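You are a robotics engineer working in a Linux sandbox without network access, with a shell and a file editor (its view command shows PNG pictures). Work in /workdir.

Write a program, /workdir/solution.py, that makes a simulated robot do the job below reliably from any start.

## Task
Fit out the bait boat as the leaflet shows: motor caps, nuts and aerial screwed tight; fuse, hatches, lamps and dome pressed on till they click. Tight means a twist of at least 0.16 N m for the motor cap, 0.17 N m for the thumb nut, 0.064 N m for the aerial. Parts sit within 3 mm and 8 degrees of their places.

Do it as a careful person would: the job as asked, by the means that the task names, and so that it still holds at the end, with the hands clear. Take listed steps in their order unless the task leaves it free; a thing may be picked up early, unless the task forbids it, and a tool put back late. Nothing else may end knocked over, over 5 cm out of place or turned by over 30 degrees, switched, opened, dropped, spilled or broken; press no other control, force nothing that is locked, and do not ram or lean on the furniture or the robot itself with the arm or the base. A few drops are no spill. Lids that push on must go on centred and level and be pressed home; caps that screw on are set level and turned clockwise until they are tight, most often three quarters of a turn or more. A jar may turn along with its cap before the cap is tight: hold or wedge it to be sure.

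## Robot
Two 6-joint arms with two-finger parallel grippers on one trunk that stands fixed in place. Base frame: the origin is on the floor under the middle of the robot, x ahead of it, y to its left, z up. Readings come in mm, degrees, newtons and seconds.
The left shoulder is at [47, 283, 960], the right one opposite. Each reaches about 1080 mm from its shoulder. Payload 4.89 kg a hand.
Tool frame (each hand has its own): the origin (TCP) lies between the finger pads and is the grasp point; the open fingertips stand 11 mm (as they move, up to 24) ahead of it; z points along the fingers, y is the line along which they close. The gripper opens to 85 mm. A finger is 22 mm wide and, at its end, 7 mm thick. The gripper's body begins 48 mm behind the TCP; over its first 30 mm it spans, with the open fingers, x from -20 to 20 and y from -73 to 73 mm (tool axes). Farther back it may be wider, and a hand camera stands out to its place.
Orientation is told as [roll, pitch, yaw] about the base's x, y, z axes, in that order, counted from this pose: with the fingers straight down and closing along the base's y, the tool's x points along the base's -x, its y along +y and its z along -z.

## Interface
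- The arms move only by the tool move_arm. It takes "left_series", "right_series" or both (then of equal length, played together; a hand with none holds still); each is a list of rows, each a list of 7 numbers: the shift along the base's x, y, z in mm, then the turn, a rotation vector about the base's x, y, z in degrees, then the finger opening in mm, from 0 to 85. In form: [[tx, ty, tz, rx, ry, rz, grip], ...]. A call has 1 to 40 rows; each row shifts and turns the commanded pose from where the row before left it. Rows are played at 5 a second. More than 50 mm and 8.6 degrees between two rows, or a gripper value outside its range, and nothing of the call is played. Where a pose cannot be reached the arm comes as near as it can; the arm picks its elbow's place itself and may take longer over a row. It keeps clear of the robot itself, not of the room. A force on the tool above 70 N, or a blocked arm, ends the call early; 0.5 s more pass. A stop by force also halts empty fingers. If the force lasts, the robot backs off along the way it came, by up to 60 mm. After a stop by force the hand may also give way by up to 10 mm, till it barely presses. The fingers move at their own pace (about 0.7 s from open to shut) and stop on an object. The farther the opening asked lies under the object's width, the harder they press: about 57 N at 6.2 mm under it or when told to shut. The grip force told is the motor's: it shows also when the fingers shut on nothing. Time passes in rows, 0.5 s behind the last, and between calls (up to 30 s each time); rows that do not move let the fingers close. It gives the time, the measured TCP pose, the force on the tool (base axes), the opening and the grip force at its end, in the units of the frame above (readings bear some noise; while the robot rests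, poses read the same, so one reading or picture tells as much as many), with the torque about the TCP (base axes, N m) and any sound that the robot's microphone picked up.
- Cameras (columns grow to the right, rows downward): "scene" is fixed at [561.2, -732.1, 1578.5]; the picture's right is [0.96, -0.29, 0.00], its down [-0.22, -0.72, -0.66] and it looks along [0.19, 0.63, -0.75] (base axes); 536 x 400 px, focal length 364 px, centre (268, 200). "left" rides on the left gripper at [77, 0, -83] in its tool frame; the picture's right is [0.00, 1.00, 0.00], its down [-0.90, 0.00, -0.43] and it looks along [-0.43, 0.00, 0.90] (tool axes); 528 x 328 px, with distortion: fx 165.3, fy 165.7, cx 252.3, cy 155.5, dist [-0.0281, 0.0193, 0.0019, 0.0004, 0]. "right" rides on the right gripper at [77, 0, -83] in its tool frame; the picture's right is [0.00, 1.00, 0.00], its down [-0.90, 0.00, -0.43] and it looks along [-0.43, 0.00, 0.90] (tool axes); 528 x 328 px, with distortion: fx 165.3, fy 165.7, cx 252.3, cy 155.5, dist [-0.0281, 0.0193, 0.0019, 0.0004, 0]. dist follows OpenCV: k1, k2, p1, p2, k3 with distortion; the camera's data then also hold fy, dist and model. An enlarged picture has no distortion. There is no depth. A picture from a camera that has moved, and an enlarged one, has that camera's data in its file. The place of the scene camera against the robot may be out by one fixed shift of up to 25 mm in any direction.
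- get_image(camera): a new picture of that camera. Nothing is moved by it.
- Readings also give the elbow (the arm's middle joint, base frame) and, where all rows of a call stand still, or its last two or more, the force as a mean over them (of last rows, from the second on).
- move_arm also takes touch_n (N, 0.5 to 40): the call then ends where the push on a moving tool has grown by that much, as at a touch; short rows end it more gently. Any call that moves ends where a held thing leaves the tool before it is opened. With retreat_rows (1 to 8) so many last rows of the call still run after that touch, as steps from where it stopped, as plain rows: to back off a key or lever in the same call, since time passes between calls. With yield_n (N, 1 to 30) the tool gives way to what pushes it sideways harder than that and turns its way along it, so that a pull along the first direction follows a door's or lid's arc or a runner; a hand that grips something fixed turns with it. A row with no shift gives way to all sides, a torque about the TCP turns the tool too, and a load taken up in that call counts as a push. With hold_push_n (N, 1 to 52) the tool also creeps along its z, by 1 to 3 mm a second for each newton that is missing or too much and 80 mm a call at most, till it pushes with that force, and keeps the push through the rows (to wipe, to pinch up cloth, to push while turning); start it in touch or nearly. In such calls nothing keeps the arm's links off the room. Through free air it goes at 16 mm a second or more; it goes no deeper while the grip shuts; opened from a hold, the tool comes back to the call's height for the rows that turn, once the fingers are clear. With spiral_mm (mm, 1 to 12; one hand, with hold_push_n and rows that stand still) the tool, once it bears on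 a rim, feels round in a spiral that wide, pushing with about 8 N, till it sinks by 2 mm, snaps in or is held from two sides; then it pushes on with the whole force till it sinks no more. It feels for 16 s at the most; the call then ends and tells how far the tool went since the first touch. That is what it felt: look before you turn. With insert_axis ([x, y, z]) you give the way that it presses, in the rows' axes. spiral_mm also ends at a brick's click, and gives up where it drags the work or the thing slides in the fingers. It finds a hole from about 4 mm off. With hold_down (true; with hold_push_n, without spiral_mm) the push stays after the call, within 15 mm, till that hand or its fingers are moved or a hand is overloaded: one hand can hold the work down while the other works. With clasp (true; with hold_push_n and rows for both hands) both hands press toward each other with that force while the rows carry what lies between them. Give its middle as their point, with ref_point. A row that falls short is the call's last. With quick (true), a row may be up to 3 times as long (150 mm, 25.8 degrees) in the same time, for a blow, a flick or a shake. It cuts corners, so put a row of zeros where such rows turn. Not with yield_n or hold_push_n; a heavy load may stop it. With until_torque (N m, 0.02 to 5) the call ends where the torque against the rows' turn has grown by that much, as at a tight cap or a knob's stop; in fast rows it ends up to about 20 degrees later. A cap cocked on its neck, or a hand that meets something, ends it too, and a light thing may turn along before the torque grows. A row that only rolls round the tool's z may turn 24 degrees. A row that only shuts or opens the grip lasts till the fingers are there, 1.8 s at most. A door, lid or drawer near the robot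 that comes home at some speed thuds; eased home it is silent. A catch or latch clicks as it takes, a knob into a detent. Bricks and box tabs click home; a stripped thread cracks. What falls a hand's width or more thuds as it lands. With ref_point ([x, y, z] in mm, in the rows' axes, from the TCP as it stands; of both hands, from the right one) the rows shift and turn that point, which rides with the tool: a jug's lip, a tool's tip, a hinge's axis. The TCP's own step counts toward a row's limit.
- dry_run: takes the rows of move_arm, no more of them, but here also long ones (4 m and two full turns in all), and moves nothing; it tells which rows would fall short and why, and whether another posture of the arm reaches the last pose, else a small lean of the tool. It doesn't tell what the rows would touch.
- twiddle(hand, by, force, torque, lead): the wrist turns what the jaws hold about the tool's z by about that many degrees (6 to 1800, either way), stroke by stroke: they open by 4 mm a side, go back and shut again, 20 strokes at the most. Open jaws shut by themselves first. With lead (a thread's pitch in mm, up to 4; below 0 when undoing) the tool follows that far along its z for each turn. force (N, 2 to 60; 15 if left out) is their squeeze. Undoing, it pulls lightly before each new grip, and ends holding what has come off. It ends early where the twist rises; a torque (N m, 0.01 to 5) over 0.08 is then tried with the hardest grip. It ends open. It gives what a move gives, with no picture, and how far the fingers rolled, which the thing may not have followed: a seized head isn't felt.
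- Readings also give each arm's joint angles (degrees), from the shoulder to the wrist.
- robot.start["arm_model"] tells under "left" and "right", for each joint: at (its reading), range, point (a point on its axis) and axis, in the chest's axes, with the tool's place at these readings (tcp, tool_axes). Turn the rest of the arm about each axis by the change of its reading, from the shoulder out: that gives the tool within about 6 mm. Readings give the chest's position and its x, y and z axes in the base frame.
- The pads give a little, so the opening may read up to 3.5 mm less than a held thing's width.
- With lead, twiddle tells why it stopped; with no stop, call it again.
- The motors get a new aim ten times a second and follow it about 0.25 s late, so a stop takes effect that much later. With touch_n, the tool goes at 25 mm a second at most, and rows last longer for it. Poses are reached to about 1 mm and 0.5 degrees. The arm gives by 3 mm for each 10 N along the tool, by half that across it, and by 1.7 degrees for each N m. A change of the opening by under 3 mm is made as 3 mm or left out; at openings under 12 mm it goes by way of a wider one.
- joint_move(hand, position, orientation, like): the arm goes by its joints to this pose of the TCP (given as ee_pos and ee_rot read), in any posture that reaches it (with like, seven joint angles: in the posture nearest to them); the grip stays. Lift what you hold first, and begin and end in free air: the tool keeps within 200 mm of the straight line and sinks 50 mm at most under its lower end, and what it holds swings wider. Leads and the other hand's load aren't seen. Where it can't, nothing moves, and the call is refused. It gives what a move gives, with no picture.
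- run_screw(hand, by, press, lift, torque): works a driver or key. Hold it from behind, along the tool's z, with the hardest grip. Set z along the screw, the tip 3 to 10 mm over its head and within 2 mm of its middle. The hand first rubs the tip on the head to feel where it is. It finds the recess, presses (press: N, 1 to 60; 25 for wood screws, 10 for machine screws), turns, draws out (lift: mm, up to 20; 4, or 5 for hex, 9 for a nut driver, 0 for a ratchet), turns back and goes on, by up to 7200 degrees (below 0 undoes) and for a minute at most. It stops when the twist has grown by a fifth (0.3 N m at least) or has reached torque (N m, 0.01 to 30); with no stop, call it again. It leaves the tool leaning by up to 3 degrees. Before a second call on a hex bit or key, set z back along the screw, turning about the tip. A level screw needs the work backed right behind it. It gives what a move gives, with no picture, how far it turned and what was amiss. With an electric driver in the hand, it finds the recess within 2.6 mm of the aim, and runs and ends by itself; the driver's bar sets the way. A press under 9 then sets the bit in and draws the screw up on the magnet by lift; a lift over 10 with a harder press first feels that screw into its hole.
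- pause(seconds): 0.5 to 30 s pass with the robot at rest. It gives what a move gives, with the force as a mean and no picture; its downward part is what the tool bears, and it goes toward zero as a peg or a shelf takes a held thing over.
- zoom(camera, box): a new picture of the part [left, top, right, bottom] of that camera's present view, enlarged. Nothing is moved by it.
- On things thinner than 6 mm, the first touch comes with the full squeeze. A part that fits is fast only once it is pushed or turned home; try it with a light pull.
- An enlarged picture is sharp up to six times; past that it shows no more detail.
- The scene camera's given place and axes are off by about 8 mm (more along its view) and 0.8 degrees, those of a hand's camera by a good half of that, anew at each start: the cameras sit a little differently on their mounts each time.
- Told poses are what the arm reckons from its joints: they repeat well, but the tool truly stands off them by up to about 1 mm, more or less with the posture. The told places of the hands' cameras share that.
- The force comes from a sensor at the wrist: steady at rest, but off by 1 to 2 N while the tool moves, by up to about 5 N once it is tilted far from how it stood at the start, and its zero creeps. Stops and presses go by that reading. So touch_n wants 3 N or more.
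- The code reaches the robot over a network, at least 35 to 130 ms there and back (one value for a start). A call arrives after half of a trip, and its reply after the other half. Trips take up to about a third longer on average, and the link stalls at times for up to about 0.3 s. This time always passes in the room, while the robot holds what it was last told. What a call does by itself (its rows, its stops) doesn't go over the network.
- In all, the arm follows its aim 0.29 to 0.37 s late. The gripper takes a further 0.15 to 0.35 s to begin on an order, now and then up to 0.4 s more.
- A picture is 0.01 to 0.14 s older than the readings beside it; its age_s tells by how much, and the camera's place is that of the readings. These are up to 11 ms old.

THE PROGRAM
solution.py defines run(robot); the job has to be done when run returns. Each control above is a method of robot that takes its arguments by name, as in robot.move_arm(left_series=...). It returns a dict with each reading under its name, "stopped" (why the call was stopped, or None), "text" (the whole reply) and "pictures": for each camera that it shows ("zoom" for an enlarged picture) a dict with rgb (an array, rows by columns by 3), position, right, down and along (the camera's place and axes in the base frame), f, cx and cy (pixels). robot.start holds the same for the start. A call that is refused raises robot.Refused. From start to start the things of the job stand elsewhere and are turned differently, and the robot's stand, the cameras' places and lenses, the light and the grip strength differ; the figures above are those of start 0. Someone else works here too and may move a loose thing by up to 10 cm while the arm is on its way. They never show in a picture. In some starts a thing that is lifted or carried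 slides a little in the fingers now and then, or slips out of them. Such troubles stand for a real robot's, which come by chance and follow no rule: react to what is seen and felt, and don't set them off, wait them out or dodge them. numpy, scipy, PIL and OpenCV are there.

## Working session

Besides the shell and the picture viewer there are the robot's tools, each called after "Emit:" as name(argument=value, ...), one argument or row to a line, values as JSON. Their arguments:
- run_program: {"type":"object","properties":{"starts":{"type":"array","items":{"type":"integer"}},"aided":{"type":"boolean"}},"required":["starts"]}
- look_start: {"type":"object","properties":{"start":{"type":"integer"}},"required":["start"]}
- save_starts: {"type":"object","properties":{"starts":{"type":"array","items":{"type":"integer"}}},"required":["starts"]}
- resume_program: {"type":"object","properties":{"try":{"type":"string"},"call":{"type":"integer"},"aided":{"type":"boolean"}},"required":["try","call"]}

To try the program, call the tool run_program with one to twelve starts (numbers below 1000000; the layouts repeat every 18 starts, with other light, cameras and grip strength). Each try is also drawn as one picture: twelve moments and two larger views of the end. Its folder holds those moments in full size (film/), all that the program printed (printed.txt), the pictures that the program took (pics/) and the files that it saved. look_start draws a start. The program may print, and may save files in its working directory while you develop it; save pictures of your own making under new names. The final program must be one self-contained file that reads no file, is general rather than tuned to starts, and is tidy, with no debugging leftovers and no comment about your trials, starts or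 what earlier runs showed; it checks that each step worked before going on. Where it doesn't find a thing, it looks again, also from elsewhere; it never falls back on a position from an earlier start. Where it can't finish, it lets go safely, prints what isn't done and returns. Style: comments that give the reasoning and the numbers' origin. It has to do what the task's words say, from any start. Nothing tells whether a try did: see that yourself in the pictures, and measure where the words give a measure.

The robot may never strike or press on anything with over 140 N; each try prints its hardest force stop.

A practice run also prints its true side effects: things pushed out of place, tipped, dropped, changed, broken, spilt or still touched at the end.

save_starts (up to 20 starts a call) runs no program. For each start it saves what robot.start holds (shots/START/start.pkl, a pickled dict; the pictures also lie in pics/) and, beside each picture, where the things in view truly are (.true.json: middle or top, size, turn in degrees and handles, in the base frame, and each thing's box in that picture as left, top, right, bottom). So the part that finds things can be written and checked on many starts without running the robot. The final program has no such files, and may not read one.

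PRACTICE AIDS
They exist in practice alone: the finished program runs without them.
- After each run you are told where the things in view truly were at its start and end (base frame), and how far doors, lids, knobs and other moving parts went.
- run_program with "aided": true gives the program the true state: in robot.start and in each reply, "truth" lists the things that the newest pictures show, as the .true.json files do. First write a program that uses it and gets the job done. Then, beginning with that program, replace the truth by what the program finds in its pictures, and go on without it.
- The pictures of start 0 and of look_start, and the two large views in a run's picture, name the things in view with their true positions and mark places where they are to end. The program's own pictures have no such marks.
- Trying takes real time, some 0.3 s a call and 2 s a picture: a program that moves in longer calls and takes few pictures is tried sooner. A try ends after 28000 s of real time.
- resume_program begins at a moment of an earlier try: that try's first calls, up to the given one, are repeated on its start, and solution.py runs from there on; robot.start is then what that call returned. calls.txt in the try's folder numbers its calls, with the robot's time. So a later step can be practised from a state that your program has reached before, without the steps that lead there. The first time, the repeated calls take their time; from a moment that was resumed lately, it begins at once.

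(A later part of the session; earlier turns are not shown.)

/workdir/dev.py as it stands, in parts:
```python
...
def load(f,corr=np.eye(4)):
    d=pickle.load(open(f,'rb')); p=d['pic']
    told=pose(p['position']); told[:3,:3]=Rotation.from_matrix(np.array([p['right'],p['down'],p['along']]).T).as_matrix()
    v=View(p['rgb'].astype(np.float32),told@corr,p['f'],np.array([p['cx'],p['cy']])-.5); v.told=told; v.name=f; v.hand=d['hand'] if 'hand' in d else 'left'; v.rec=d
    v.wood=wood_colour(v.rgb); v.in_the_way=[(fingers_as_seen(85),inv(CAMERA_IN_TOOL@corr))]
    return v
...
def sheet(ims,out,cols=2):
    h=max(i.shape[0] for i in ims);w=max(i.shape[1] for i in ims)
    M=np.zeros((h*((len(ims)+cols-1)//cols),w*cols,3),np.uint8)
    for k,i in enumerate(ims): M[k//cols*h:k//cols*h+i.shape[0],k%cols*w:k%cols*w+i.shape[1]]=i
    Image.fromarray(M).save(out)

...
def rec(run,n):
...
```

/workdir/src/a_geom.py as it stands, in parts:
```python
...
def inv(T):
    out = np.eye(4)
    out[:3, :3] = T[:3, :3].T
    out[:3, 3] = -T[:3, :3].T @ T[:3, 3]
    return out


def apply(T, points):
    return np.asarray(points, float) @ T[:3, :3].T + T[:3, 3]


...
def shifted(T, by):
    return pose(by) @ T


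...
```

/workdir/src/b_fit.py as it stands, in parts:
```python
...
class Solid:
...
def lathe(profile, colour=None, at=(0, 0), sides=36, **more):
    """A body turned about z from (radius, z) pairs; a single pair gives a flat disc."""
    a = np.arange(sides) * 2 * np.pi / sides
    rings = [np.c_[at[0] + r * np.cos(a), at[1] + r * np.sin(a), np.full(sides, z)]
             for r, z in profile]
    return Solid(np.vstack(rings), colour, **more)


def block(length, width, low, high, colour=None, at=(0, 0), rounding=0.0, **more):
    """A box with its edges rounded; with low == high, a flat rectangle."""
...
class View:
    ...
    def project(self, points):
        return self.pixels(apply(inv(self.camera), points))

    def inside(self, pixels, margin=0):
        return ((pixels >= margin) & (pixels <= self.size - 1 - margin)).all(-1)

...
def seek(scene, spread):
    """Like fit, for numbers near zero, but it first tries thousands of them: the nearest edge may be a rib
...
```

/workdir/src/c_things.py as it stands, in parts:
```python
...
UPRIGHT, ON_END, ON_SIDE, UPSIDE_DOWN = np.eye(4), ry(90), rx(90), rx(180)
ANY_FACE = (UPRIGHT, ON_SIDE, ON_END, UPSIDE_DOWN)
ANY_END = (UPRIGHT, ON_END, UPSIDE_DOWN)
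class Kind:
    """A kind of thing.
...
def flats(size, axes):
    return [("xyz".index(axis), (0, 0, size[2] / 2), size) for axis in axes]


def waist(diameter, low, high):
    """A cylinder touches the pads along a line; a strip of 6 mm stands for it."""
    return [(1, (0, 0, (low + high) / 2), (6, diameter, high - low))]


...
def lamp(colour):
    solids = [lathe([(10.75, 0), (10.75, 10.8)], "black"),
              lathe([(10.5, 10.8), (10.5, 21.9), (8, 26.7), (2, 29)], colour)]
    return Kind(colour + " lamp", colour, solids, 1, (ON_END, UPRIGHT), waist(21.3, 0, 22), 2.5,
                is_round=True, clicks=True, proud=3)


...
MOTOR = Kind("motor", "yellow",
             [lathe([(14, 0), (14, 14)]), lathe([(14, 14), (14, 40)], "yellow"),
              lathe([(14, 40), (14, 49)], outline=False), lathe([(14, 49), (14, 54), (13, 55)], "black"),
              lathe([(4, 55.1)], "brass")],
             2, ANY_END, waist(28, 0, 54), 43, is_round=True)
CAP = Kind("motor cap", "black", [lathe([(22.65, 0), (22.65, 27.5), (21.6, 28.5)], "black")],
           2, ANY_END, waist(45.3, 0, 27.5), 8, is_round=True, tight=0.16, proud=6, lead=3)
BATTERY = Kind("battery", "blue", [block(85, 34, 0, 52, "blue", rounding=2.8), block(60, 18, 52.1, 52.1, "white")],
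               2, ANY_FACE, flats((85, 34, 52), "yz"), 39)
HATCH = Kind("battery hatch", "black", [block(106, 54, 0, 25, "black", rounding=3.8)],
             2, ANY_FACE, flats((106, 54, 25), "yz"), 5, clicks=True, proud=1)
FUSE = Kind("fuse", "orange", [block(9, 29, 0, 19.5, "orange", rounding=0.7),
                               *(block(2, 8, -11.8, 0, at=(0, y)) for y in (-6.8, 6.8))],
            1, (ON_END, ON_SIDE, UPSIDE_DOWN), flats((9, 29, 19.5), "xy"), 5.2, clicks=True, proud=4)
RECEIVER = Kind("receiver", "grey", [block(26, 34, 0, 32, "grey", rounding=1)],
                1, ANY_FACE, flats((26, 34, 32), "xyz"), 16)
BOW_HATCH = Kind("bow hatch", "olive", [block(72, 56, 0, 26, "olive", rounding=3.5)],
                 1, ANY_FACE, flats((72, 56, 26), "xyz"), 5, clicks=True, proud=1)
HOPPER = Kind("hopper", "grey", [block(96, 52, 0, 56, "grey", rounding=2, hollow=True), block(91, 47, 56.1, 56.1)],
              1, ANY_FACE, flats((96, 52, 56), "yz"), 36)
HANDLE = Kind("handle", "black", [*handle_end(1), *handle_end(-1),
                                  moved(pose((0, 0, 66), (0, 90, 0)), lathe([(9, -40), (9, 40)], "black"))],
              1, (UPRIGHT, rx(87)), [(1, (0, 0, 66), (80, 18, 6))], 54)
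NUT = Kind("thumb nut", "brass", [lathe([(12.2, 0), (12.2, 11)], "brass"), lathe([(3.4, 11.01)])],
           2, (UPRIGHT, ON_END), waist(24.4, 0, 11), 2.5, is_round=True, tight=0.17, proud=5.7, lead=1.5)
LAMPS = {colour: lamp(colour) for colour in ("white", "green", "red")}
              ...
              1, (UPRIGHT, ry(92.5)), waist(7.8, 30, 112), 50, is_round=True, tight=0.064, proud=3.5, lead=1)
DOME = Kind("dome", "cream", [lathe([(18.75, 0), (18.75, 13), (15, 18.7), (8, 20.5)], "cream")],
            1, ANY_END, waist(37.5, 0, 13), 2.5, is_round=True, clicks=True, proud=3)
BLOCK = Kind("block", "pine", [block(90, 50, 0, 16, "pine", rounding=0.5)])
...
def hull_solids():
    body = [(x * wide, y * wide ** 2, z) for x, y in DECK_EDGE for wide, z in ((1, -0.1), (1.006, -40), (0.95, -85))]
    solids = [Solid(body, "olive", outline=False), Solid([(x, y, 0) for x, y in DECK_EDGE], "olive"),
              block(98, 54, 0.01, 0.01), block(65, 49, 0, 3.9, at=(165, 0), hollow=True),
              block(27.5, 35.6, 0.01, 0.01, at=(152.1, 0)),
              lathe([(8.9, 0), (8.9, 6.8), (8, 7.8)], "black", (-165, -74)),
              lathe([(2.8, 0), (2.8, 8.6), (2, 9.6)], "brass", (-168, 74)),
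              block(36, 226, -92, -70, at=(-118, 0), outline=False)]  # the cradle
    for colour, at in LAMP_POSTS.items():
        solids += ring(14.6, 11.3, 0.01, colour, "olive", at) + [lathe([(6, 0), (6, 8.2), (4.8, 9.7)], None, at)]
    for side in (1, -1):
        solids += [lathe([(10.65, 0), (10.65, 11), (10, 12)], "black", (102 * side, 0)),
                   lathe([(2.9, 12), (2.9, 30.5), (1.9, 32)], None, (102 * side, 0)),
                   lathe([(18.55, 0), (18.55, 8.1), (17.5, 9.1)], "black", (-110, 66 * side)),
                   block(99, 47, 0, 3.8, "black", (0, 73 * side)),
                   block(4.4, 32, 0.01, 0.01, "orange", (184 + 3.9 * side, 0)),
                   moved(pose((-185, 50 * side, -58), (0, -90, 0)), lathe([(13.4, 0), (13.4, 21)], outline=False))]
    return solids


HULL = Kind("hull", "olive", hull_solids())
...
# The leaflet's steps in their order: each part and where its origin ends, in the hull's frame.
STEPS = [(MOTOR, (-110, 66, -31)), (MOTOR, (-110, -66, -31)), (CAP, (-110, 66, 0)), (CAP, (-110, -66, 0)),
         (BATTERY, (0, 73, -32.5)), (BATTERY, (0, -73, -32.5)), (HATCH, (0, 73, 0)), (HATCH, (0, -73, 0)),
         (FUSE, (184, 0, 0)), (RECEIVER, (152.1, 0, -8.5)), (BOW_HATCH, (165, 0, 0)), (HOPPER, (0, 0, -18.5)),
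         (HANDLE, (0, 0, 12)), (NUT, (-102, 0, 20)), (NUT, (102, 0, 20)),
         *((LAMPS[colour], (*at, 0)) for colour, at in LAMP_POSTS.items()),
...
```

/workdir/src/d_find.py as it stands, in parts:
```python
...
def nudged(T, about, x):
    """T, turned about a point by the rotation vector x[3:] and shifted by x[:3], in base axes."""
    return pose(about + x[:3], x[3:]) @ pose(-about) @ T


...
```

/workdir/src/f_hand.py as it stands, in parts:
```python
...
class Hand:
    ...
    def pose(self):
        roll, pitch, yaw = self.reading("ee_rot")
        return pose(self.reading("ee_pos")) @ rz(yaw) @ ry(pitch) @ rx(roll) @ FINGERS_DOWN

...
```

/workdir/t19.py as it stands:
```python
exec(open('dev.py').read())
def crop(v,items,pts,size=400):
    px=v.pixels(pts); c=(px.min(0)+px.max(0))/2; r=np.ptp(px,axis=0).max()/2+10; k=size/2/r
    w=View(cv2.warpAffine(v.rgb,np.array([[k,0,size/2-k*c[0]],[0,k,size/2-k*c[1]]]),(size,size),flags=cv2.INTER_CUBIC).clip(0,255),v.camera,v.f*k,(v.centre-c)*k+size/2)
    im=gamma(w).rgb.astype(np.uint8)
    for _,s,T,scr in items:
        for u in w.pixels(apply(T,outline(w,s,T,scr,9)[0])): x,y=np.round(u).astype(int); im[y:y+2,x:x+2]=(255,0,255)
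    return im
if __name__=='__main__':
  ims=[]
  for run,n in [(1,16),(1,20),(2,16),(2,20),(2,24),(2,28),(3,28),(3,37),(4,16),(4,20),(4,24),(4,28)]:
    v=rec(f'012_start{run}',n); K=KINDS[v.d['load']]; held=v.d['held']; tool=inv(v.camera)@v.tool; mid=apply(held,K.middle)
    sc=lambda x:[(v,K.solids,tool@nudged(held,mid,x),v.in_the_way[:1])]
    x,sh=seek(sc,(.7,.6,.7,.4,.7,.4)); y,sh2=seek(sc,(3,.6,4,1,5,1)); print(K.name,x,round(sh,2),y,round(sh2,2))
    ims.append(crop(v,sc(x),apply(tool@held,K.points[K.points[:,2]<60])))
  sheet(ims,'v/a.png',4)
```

```bash
cd /workdir && cat t20.py; timeout 300 python3 t20.py; grep -n "" runs/012_start3/calls.txt | awk -F'[ :]+' '1' | sed -n '/ 70[0-9]\.\| 71[0-9]\.\| 75[0-9]\./p' | cut -c1-220 | head -20; head -3 runs/012_start3/calls.txt | cut -c1-200
```

```text
__name__='x'
exec(open('t19.py').read())
def study(make,d0,recs,spread=(.7,.8,.7,.3,.7,.3),**kw):
    V=[rec(*r) for r in recs]; K=KINDS[V[0].d['load']]
    def scene(x,M):
        return [(v,'a',inv(v.camera)@v.tool@nudged(v.d['held'],apply(v.d['held'],K.middle),x[6*i:6*i+6]),v.in_the_way[:1]) for i,v in enumerate(V)]
    x0=np.concatenate([seek(lambda x:[(v,K.solids,inv(v.camera)@v.tool@nudged(v.d['held'],apply(v.d['held'],K.middle),x),v.in_the_way[:1])],spread)[0] for v in V])*np.tile([.5,1,.5,0,0,0],len(V))
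    d,x=fit_shape(lambda d:{'a':make(d)},d0,scene,x0,np.tile(spread,len(V)),**kw); print(x)
    return [crop(v,[(v,make(d),T,scr)],apply(T,K.points)) for v,_,T,scr in scene(x,None)]
ims=study(lambda d:[lathe([(d['r'],0),(d['r'],d['h'])]),lathe([(d['r']-.2,d['h']),(d['r2'],13),(d['r3'],17.5),(5,20.4)])],dict(r=18.75,h=8,r2=17,r3=12),[('012_start3',37)])
ims+=study(lambda d:[lathe([(d['r'],0),(d['r'],d['h'])]),lathe([(d['r1'],d['h']),(d['r1'],d['h1']),(d['r1']-1.5,d['h2']-1.5),(d['r1']-5,d['h2'])])],dict(r=10.75,h=10.8,r1=10.5,h1=22,h2=27.5),[('012_start4',20),('012_start4',24)])
ims+=study(lambda d:[Solid(np.vstack([block(d['l'],d['w'],50,56,rounding=2).points,block(d['l0'],d['w0'],0,6,rounding=2).points]),hollow=True),block(d['li'],d['wi'],56.1,56.1)],dict(l=96,w=52,l0=92,w0=48,li=91,wi=47),[('012_start2',28)],reaches=(8,6,4,3,2,2))
v=rec('012_start1',33); T=inv(v.camera)@pose((788.3,-30.6,835.8),(0,0,-89)); 
x,sh=fit(lambda x:[(v,HATCH.solids,T@pose(x[:3],x[3:]),())],np.zeros(6),(1,1,1,1,1,1),(3,2,2)); T=T@pose(x[:3],x[3:]); print(x,sh)
for run,n,T in [('012_start1',32,None)]:
    v=rec(run,n); held=nudged(v.d['held'],apply(v.d['held'],HATCH.middle),np.array([5.3,.5,.5,0,0,0])); T=inv(v.camera)@v.tool@held
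    x,sh=fit(lambda x:[(v,HATCH.solids,T@pose(x[:3],x[3:]),v.in_the_way[:1])],np.zeros(6),(1,1,1,.3,.3,.3),(4,3,2,2)); T=T@pose(x[:3],x[3:]); print(x,sh)
    X,Y=np.meshgrid(np.arange(-60,60,.15),np.arange(-30,30,.15)); px=v.pixels(apply(T,np.stack([X,Y,0*X+25],-1))).astype(np.float32)
    top=cv2.remap(gamma(v).rgb,px,None,cv2.INTER_CUBIC).clip(0,255).astype(np.uint8)
    for a in range(-50,51,10): top[:12,int((a+60)/.15)]=(255,255,0)
    ims+=[top[:,:400],top[:,400:]]
sheet(ims,'v/a.png',4)
share 0.9053571 med 0.38144199820063773
r=19.39(0.20), h=8.32(0.42), r2=18.55(0.24), r3=12.00(3.00)
[-0.14 -1.34 -0.3   0.   -0.36  0.  ]
share 0.86459166 med 0.2838597127763911
r=11.00(0.16), h=10.83(0.25), r1=10.78(0.14), h1=22.20(1.26), h2=27.79(0.36)
[-0.01 -0.42  0.09  0.02  0.03 -0.02  1.41 -1.05  0.68 -0.03  0.24 -0.03]
share 0.8842527 med 0.205428276022257
l=95.47(0.99), w=50.41(0.36), l0=92.36(0.86), w0=45.98(1.76), li=92.11(0.83), wi=49.17(0.35)
[ 1.28  0.13  1.27  0.08  0.41 -0.19]
[-0.13  0.7   0.55 -0.18  0.21 -0.25] 0.7317154407501221
[-0.06  0.28  1.58  0.01 -0.06 -0.14] 0.7992535829544067
128:128 702.3 s move_arm
129:129 702.4 s zoom
130:130 704.0 s move_arm
131:131 705.5 s move_arm
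132:132 710.3 s move_arm
133:133 712.4 s move_arm
134:134 714.3 s move_arm
135:135 716.0 s move_arm
144:144 751.2 s move_arm
145:145 757.0 s move_arm
146:146 758.7 s move_arm
1 1.4 s move_arm
2 4.3 s move_arm
3 5.2 s move_arm
```

```bash
cd /workdir && cp -r src src_ctx4 && python3 - <<'EOF'
import re
def sub(f,a,b,n=1):
    s=open(f).read(); assert s.count(a)>=1,(f,a); open(f,'w').write(s.replace(a,b) if n==0 else s.replace(a,b,n))
c='src/c_things.py'
sub(c,'''              lathe([(10.5, 10.8), (10.5, 21.9), (8, 26.7), (2, 29)], colour)]
    return Kind(colour + " lamp", colour, solids, 1, (ON_END, UPRIGHT), waist(21.3, 0, 22), 2.5,
                is_round=True, clicks=True, proud=3)''','''              lathe([(10.6, 10.8), (10.6, 22.2), (9.1, 26.3), (5.6, 27.8)], colour)]
    return Kind(colour + " lamp", colour, solids, 1, (ON_END, UPRIGHT), waist(21.3, 0, 22), 2.5,
                is_round=True, clicks=True, proud=1.5)''')
sub(c,'tight=0.16, proud=6, lead=3)','tight=0.16, proud=6.3, lead=2.5)')
sub(c,'''HATCH = Kind("battery hatch", "black", [block(106, 54, 0, 25, "black", rounding=3.8)],
             2, ANY_FACE, flats((106, 54, 25), "yz"), 5, clicks=True, proud=1)''','''HATCH = Kind("battery hatch", "black",
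             [block(106, 54, 0, 25, "black", rounding=3.8),
              *(block(2.5, 40, 25.1, 25.1, "black", (x, 0)) for x in (-39.7, -33.5, 33.5, 39.7))],  # ribs
             2, ANY_FACE, flats((106, 54, 25), "yz"), 5, clicks=True, proud=1.3)''')
sub(c,'5.2, clicks=True, proud=4)','5.2, clicks=True, proud=3.7)')
sub(c,'''flats((72, 56, 26), "xyz"), 5, clicks=True, proud=1)''','''flats((72, 56, 26), "xyz"), 5, clicks=True, proud=1.5)''')
sub(c,'''HOPPER = Kind("hopper", "grey", [block(96, 52, 0, 56, "grey", rounding=2, hollow=True), block(91, 47, 56.1, 56.1)],
''','''HOPPER = Kind("hopper", "grey",
              [Solid([*block(96, 51.4, 50, 56, rounding=2).points, *block(92, 47, 0, 6, rounding=2).points],
                     "grey", hollow=True), block(92, 49, 56.1, 56.1)],
''')
sub(c,'flats((96, 52, 56), "yz"), 36)','flats((96, 51.4, 56), "yz"), 36)')
sub(c,'tight=0.17, proud=5.7, lead=1.5)','tight=0.17, proud=5.7, lead=1)')
sub(c,'''DOME = Kind("dome", "cream", [lathe([(18.75, 0), (18.75, 13), (15, 18.7), (8, 20.5)], "cream")],
            1, ANY_END, waist(37.5, 0, 13), 2.5, is_round=True, clicks=True, proud=3)''','''DOME = Kind("dome", "cream", [lathe([(18.9, 0), (18.9, 8.3), (18.2, 13), (14.5, 18.5), (8, 20.5)], "cream")],
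            1, ANY_END, waist(37.6, 0, 8.3), 1.5, is_round=True, clicks=True, proud=2.5)''')
sub(c,'''              block(36, 226, -92, -70, at=(-118, 0), outline=False)]  # the cradle''','''              *(block(36, 226, -92, -70, at=(x, 0), outline=False) for x in (-118, 50))]  # the chocks it lies in''')
sub(c,'''STEPS = [(MOTOR, (-110, 66, -31)), (MOTOR, (-110, -66, -31)), (CAP, (-110, 66, 0)), (CAP, (-110, -66, 0)),
         (BATTERY, (0, 73, -32.5)), (BATTERY, (0, -73, -32.5)), (HATCH, (0, 73, 0)), (HATCH, (0, -73, 0)),
         (FUSE, (184, 0, 0)), (RECEIVER, (152.1, 0, -8.5)), (BOW_HATCH, (165, 0, 0)), (HOPPER, (0, 0, -18.5)),
         (HANDLE, (0, 0, 12)), (NUT, (-102, 0, 20)), (NUT, (102, 0, 20)),''','''STEPS = [(MOTOR, (-110, 66, -30)), (MOTOR, (-110, -66, -30)), (CAP, (-110, 66, -1.7)), (CAP, (-110, -66, -1.7)),
         (BATTERY, (0, 73, -31.5)), (BATTERY, (0, -73, -31.5)), (HATCH, (0, 73, 0)), (HATCH, (0, -73, 0)),
         (FUSE, (184, 0, 1)), (RECEIVER, (152.1, 0, -12)), (BOW_HATCH, (165, 0, 0.5)), (HOPPER, (0, 0, -34)),
         (HANDLE, (0, 0, 12)), (NUT, (-102, 0, 19.7)), (NUT, (102, 0, 19.7)),''')
EOF
grep -n "true\|truth" runs/012_start2/printed.txt | head; python3 - <<'EOF'
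import pickle
for run,ns in (('012_start2',(17,21,25,29)),('012_start1',(17,21,22,29,33)),('012_start3',(25,29,30,38)),('012_start4',(17,21,25))):
  for n in ns:
    try: d=pickle.load(open(f'/workdir/runs/{run}/v{n:03d}.pkl','rb'))
    except Exception as e: continue
    t=d['truth']
    print(run,n,[(x.get('name'),x.get('middle') or x.get('top'),x.get('size')) for x in t if abs((x.get('middle') or x.get('top'))[2]-840)<60] if t else None)
EOF
```

```text
Traceback (most recent call last):
  File "<stdin>", line 7, in <module>
TypeError: 'NoneType' object is not subscriptable
```

```bash
cd /workdir && python3 - <<'EOF'
import pickle
d=pickle.load(open('/workdir/runs/012_start2/v029.pkl','rb')); print(d['truth'][:2])
for run,ns in (('012_start2',(17,21,25,29)),('012_start1',(17,21,22,29,33)),('012_start3',(25,29,30,38)),('012_start4',(17,21,25))):
  for n in ns:
    try: d=pickle.load(open(f'/workdir/runs/{run}/v{n:03d}.pkl','rb'))
    except Exception as e: continue
    out=[]
    for x in d['truth'] or []:
        p=[v for k,v in x.items() if k in('middle','top','middle_mm','centre')]
        if p and p[0][2]>795: out.append((x['name'],p[0],x.get('size')))
    print(run,n,out)
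EOF
```

```text
[{'name': 'drive motor', 'centre': [683.0, 476.0, 767.0], 'size': [28.0, 28.0, 55.0], 'yaw': 72.0, 'tilt': 0, 'foot_top_z': [740.0, 795.0]}, {'name': 'battery pack', 'centre': [591.0, 288.0, 766.0], 'size': [85.0, 34.0, 52.0], 'yaw': -111.0, 'tilt': 0, 'foot_top_z': [740.0, 792.0]}]
012_start2 17 [('fuse', [715.0, -207.0, 837.0], [9.0, 29.0, 32.0])]
012_start2 21 [('receiver', [716.0, -174.0, 836.0], [26.0, 34.0, 32.0]), ('fuse', [715.0, -207.0, 837.0], [9.0, 29.0, 32.0])]
012_start2 25 [('receiver', [716.0, -174.0, 836.0], [26.0, 34.0, 32.0]), ('fuse', [716.0, -207.0, 837.0], [9.0, 29.0, 32.0]), ('bow hatch', [716.0, -188.0, 845.0], [72.0, 56.0, 26.0])]
012_start2 29 [('receiver', [716.0, -174.0, 836.0], [26.0, 34.0, 32.0]), ('bait hopper', [714.0, -24.0, 826.0], [96.0, 52.0, 56.0]), ('fuse', [716.0, -207.0, 837.0], [9.0, 29.0, 32.0]), ('bow hatch', [716.0, -188.0, 845.0], [72.0, 56.0, 26.0])]
012_start1 17 [('drive motor', [781.0, 84.0, 829.0], [28.0, 28.0, 55.0])]
012_start1 21 [('drive motor', [781.0, 85.0, 829.0], [28.0, 28.0, 55.0]), ('motor cap', [781.0, 85.0, 851.0], [46.0, 46.0, 29.0])]
012_start1 22 [('drive motor', [781.0, 85.0, 829.0], [28.0, 28.0, 55.0]), ('motor cap', [781.0, 85.0, 847.0], [46.0, 46.0, 29.0])]
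012_start1 29 [('drive motor', [781.0, 85.0, 829.0], [28.0, 28.0, 55.0]), ('battery pack', [789.0, -25.0, 826.0], [85.0, 34.0, 52.0]), ('motor cap', [781.0, 85.0, 847.0], [46.0, 46.0, 29.0])]
012_start1 33 [('drive motor', [781.0, 85.0, 829.0], [28.0, 28.0, 55.0]), ('battery pack', [789.0, -25.0, 826.0], [85.0, 34.0, 52.0]), ('battery hatch', [788.0, -31.0, 848.0], [106.0, 54.0, 25.0]), ('motor cap', [781.0, 85.0, 847.0], [46.0, 46.0, 29.0])]
012_start3 25 [('carry handle', [764.0, 24.0, 881.0], [228.0, 24.0, 75.0])]
012_start3 29 [('carry handle', [764.0, 24.0, 881.0], [228.0, 24.0, 75.0]), ('thumb nut', [765.0, 127.0, 863.0], [25.0, 25.0, 11.0])]
012_start3 30 [('carry handle', [763.0, 24.0, 881.0], [228.0, 24.0, 75.0]), ('thumb nut', [764.0, 127.0, 857.0], [25.0, 25.0, 11.0])]
012_start3 38 [('carry handle', [767.0, 23.0, 881.0], [228.0, 24.0, 75.0]), ('thumb nut', [767.0, 125.0, 857.0], [25.0, 25.0, 11.0])]
012_start4 17 []
012_start4 21 []
012_start4 25 [('red lamp', [838.0, 24.0, 846.0], [22.0, 22.0, 29.0])]
```

```bash
cd /workdir && cat > t21.py <<'EOF'
__name__='x'
exec(open('t19.py').read())
ims=[]
for run,n,K,at in [('012_start1',21,CAP,(-110,66,4.5)),('012_start1',22,CAP,(-110,66,.5)),('012_start1',17,MOTOR,(-110,66,-30.5)),('012_start2',25,BOW_HATCH,(165,0,0)),('012_start1',33,HATCH,(5,73,3.5)),('012_start3',29,NUT,(-102,0,25.5)),('012_start2',29,HOPPER,(0,0,-34)),('012_start3',38,DOME,(-165,-74,0))]:
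    v=rec(run,n); B=v.bench; hull=B.hull.pose.copy(); hull[2,3]=B.level+92
    x,sh=seek(lambda x:[(v,HULL.solids,inv(v.camera)@hull@pose(x[:3],x[3:]),v.in_the_way+[(K.solids,inv(v.camera)@hull@pose(at))])],(4,4,1,.3,.3,1.5))
    hull=hull@pose(x[:3],x[3:]); T=hull@pose(at); mid=apply(T,K.middle)
    scr=v.in_the_way+[(HULL.solids,inv(v.camera)@hull)]
    y,s2=seek(lambda x:[(v,K.solids,inv(v.camera)@nudged(T,mid,x),scr)],(2,2,2,1.5,1.5,1))
    print(K.name,x,round(sh,2),hull[:3,3],'part',y,round(s2,2),'eye',v.eye-mid)
    ims.append(crop(v,[(v,K.solids,inv(v.camera)@T,scr)],apply(inv(v.camera)@T,K.points)))
sheet(ims,'v/a.png',4)
EOF
python3 t21.py
```

```text
motor cap [-0.37  0.45  0.62 -0.07 -0.09  0.13] 0.93 [714.88 -24.63 833.25] part [-0.15 -0.11 -1.21  0.28 -0.53 -0.  ] 0.95 eye [-42.91 -69.74 221.1 ]
motor cap [ 0.    0.22  0.69 -0.14 -0.1   0.04] 0.95 [715.09 -24.64 833.32] part [-0.23 -0.01 -1.65  0.16 -0.81 -0.01] 0.97 eye [-57.99 -60.32 218.61]
motor [-0.07 -0.11  0.68 -0.08 -0.11  0.07] 0.93 [714.53 -25.   833.31] part [-0.32 -0.13 -0.19  0.16  0.18 -0.01] 0.88 eye [-41.98 -71.77 240.37]
bow hatch [-0.71  0.51  0.37 -0.05 -0.04  0.1 ] 0.97 [714.29 -22.24 832.72] part [-0.46  0.1   1.49  0.16 -0.03 -0.1 ] 0.86 eye [-74.71   1.87 190.13]
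battery hatch [-0.08  0.04  0.39  0.05 -0.19  0.05] 0.93 [714.81 -24.44 833.02] part [ 1.37 -1.38  0.97  0.19 -0.06  0.07] 0.64 eye [  0.83 -86.17 209.66]
thumb nut [ 0.27 -0.07 -0.37  0.01  0.07  0.01] 0.87 [765.29  24.67 832.2 ] part [ 0.    0.13 -0.19  0.2  -0.05  0.  ] 0.92 eye [  1.44 -72.07 179.12]
hopper [-0.06  0.04  0.19 -0.02 -0.08  0.01] 0.88 [714.34 -22.18 832.53] part [ 0.98 -1.73  0.4   0.39  0.42  0.41] 0.93 eye [  2.72  72.99 233.16]
dome [ 0.98 -3.36 -0.13  0.04 -0.06 -1.16] 0.93 [768.22  23.63 832.45] part [ 0.07 -0.38  1.82 -0.06  0.07  0.02] 0.97 eye [ 50.31 -79.69 207.24]
```

View /workdir/v/a.png

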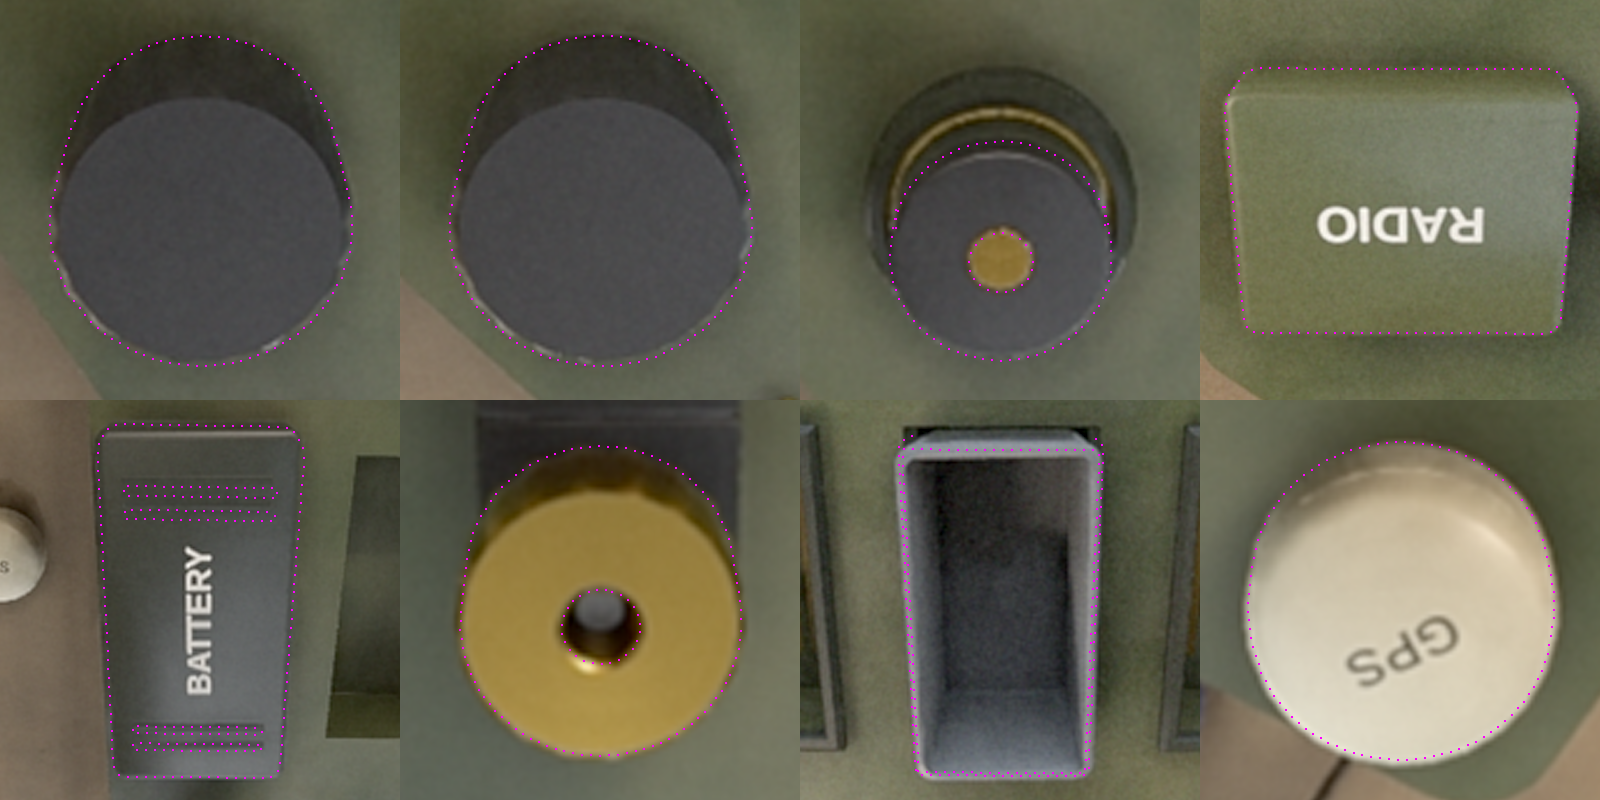

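```bash
cd /workdir && cat > t22.py <<'EOF'
__name__='x'
exec(open('t19.py').read())
ims=[]
body=[block(106,54,0,25,"black",rounding=3.8)]
top=[block(106-5,54-5,25,25)]
ribs=HATCH.solids[1:]
cases=[]
for run in ('012_start1','012_start2','012_start3','012_start4'):
  for n in range(2,60):
    if not os.path.exists(f'runs/{run}/v{n:03d}.pkl'): break
    if n<14: continue
    v=rec(run,n)
    for x in v.d['truth'] or []:
        if x['name']=='battery hatch':
            T=pose((*x['centre'][:2],x['centre'][2]-12.5+v.bench.level-740),(0,0,x['yaw']))
            px=v.project(apply(T,HATCH.points))
            if v.inside(px).mean()>.95 and np.ptp(px,axis=0).max()>60: cases.append((run,n,v,T))
print(len(cases))
for run,n,v,T in cases[:16]:
    mid=apply(T,HATCH.middle); out=[]
    scr=v.in_the_way[:1]+[(t.kind.solids,inv(v.camera)@t.pose) for t in v.bench.things if t.kind is not HATCH]
    for S in (body,body+ribs):
        T0=shifted(T,(3,-4,0))
        y,s2=seek(lambda x:[(v,S,inv(v.camera)@nudged(T0,mid,x),scr)],(4,4,0,0,0,5)); out+=[(y[[0,1,5]]+(3,-4,0)).round(1),round(s2,2)]
    print(run,n,*out,round(np.linalg.norm(v.eye-mid)))
    ims.append(crop(v,[(v,body,inv(v.camera)@T,scr)],apply(inv(v.camera)@T,HATCH.points)))
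sheet(ims[:8],'v/a.png',4)
EOF
python3 t22.py
```

```text
16
012_start1 30 [ 0.2  0.7 -0.5] 0.91 [-0.2  0.5 -0.4] 0.77 192
012_start1 31 [ 0.5 -0.4 -0.1] 0.73 [ 0.5  0.7 -0.2] 0.6 133
012_start1 32 [ 0.5  0.9 -0. ] 0.64 [ 0.5  0.8 -0. ] 0.62 133
012_start1 33 [0.9 3.2 0.1] 0.89 [ 1.   1.1 -0. ] 0.57 226
012_start2 15 [ 3.1 -4.2 -0.3] 1.0 [ 3.1 -4.2 -0.3] 1.0 312
012_start2 16 [ 3.5 -4.8 -1.1] 1.0 [ 3.5 -4.8 -1.1] 1.0 312
012_start2 19 [ 2.5 -2.1  0.5] 0.89 [ 2.2 -3.8 -1.5] 0.83 341
012_start2 23 [ 1.8 -0.7 -0.2] 0.95 [ 0.9 -1.  -0.6] 0.79 315
012_start2 25 [ 2.3 -0.8 -0.1] 0.78 [ 1.2 -1.1 -0.4] 0.74 359
012_start2 28 [ 2.7 -3.2 -0.3] 1.0 [ 2.9 -3.1 -0.2] 0.73 468
012_start3 34 [ 1.3  1.1 -0.4] 0.99 [ 1.4  0.5 -0.4] 0.72 358
012_start4 16 [3.1 2.  0.3] 0.91 [3.1 1.9 1.3] 0.96 334
012_start4 23 [ 1.3 -1.   0.1] 0.98 [ 1.4 -1.1  0.1] 0.56 426
012_start4 27 [ 1.9 -1.  -1.2] 1.0 [ 1.8 -0.9 -1.1] 0.75 361
012_start4 28 [ 2.1 -0.7 -1.2] 0.92 [ 0.9 -0.7  0.4] 0.81 361
012_start4 29 [ 0.9 -0.7  0.5] 0.93 [ 0.9 -0.1  0.6] 0.88 422
```

View /workdir/v/a.png

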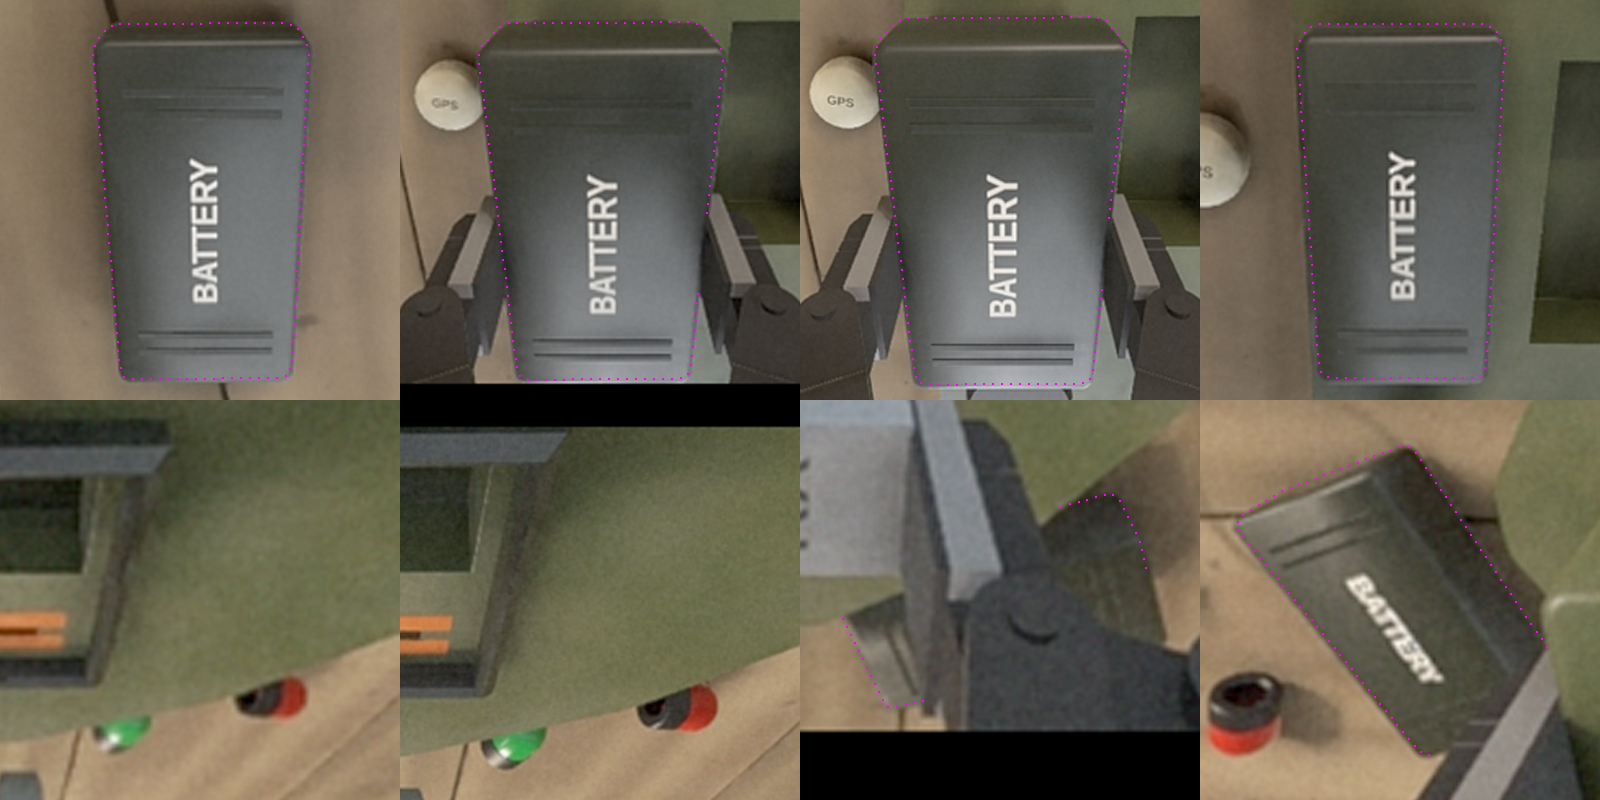

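```bash
cd /workdir && sed -i 's/^top=.*/top=[block(106-2.2,54-2.2,23.9,23.9)]/; s/for S in (body,body+ribs):/for S in (body,body+top,body+top+ribs[::3]):/; s/for run,n,v,T in cases\[:16\]/for run,n,v,T in cases[:4]+cases[7:8]+cases[10:11]/' t22.py && python3 t22.py
```

```text
16
012_start1 30 [ 0.2  0.7 -0.5] 0.91 [ 0.5  0.9 -0. ] 0.91 [ 0.4  0.8 -0.1] 0.85 192
012_start1 31 [ 0.5 -0.4 -0.1] 0.73 [0.5 0.3 0.1] 0.75 [0.5 0.3 0. ] 0.68 133
012_start1 32 [ 0.5  0.9 -0. ] 0.64 [0.6 1.5 0.2] 0.72 [0.6 1.5 0.2] 0.67 133
012_start1 33 [0.9 3.2 0.1] 0.89 [0.9 0.6 0.6] 0.68 [0.9 0.7 0.4] 0.61 226
012_start2 23 [ 1.8 -0.7 -0.2] 0.95 [ 1.6 -1.  -0.2] 0.92 [ 1.  -1.2 -0.3] 0.87 315
012_start3 34 [ 1.3  1.1 -0.4] 0.99 [ 1.5  1.1 -0.5] 0.95 [ 1.5  0.8 -0.6] 0.85 358
```

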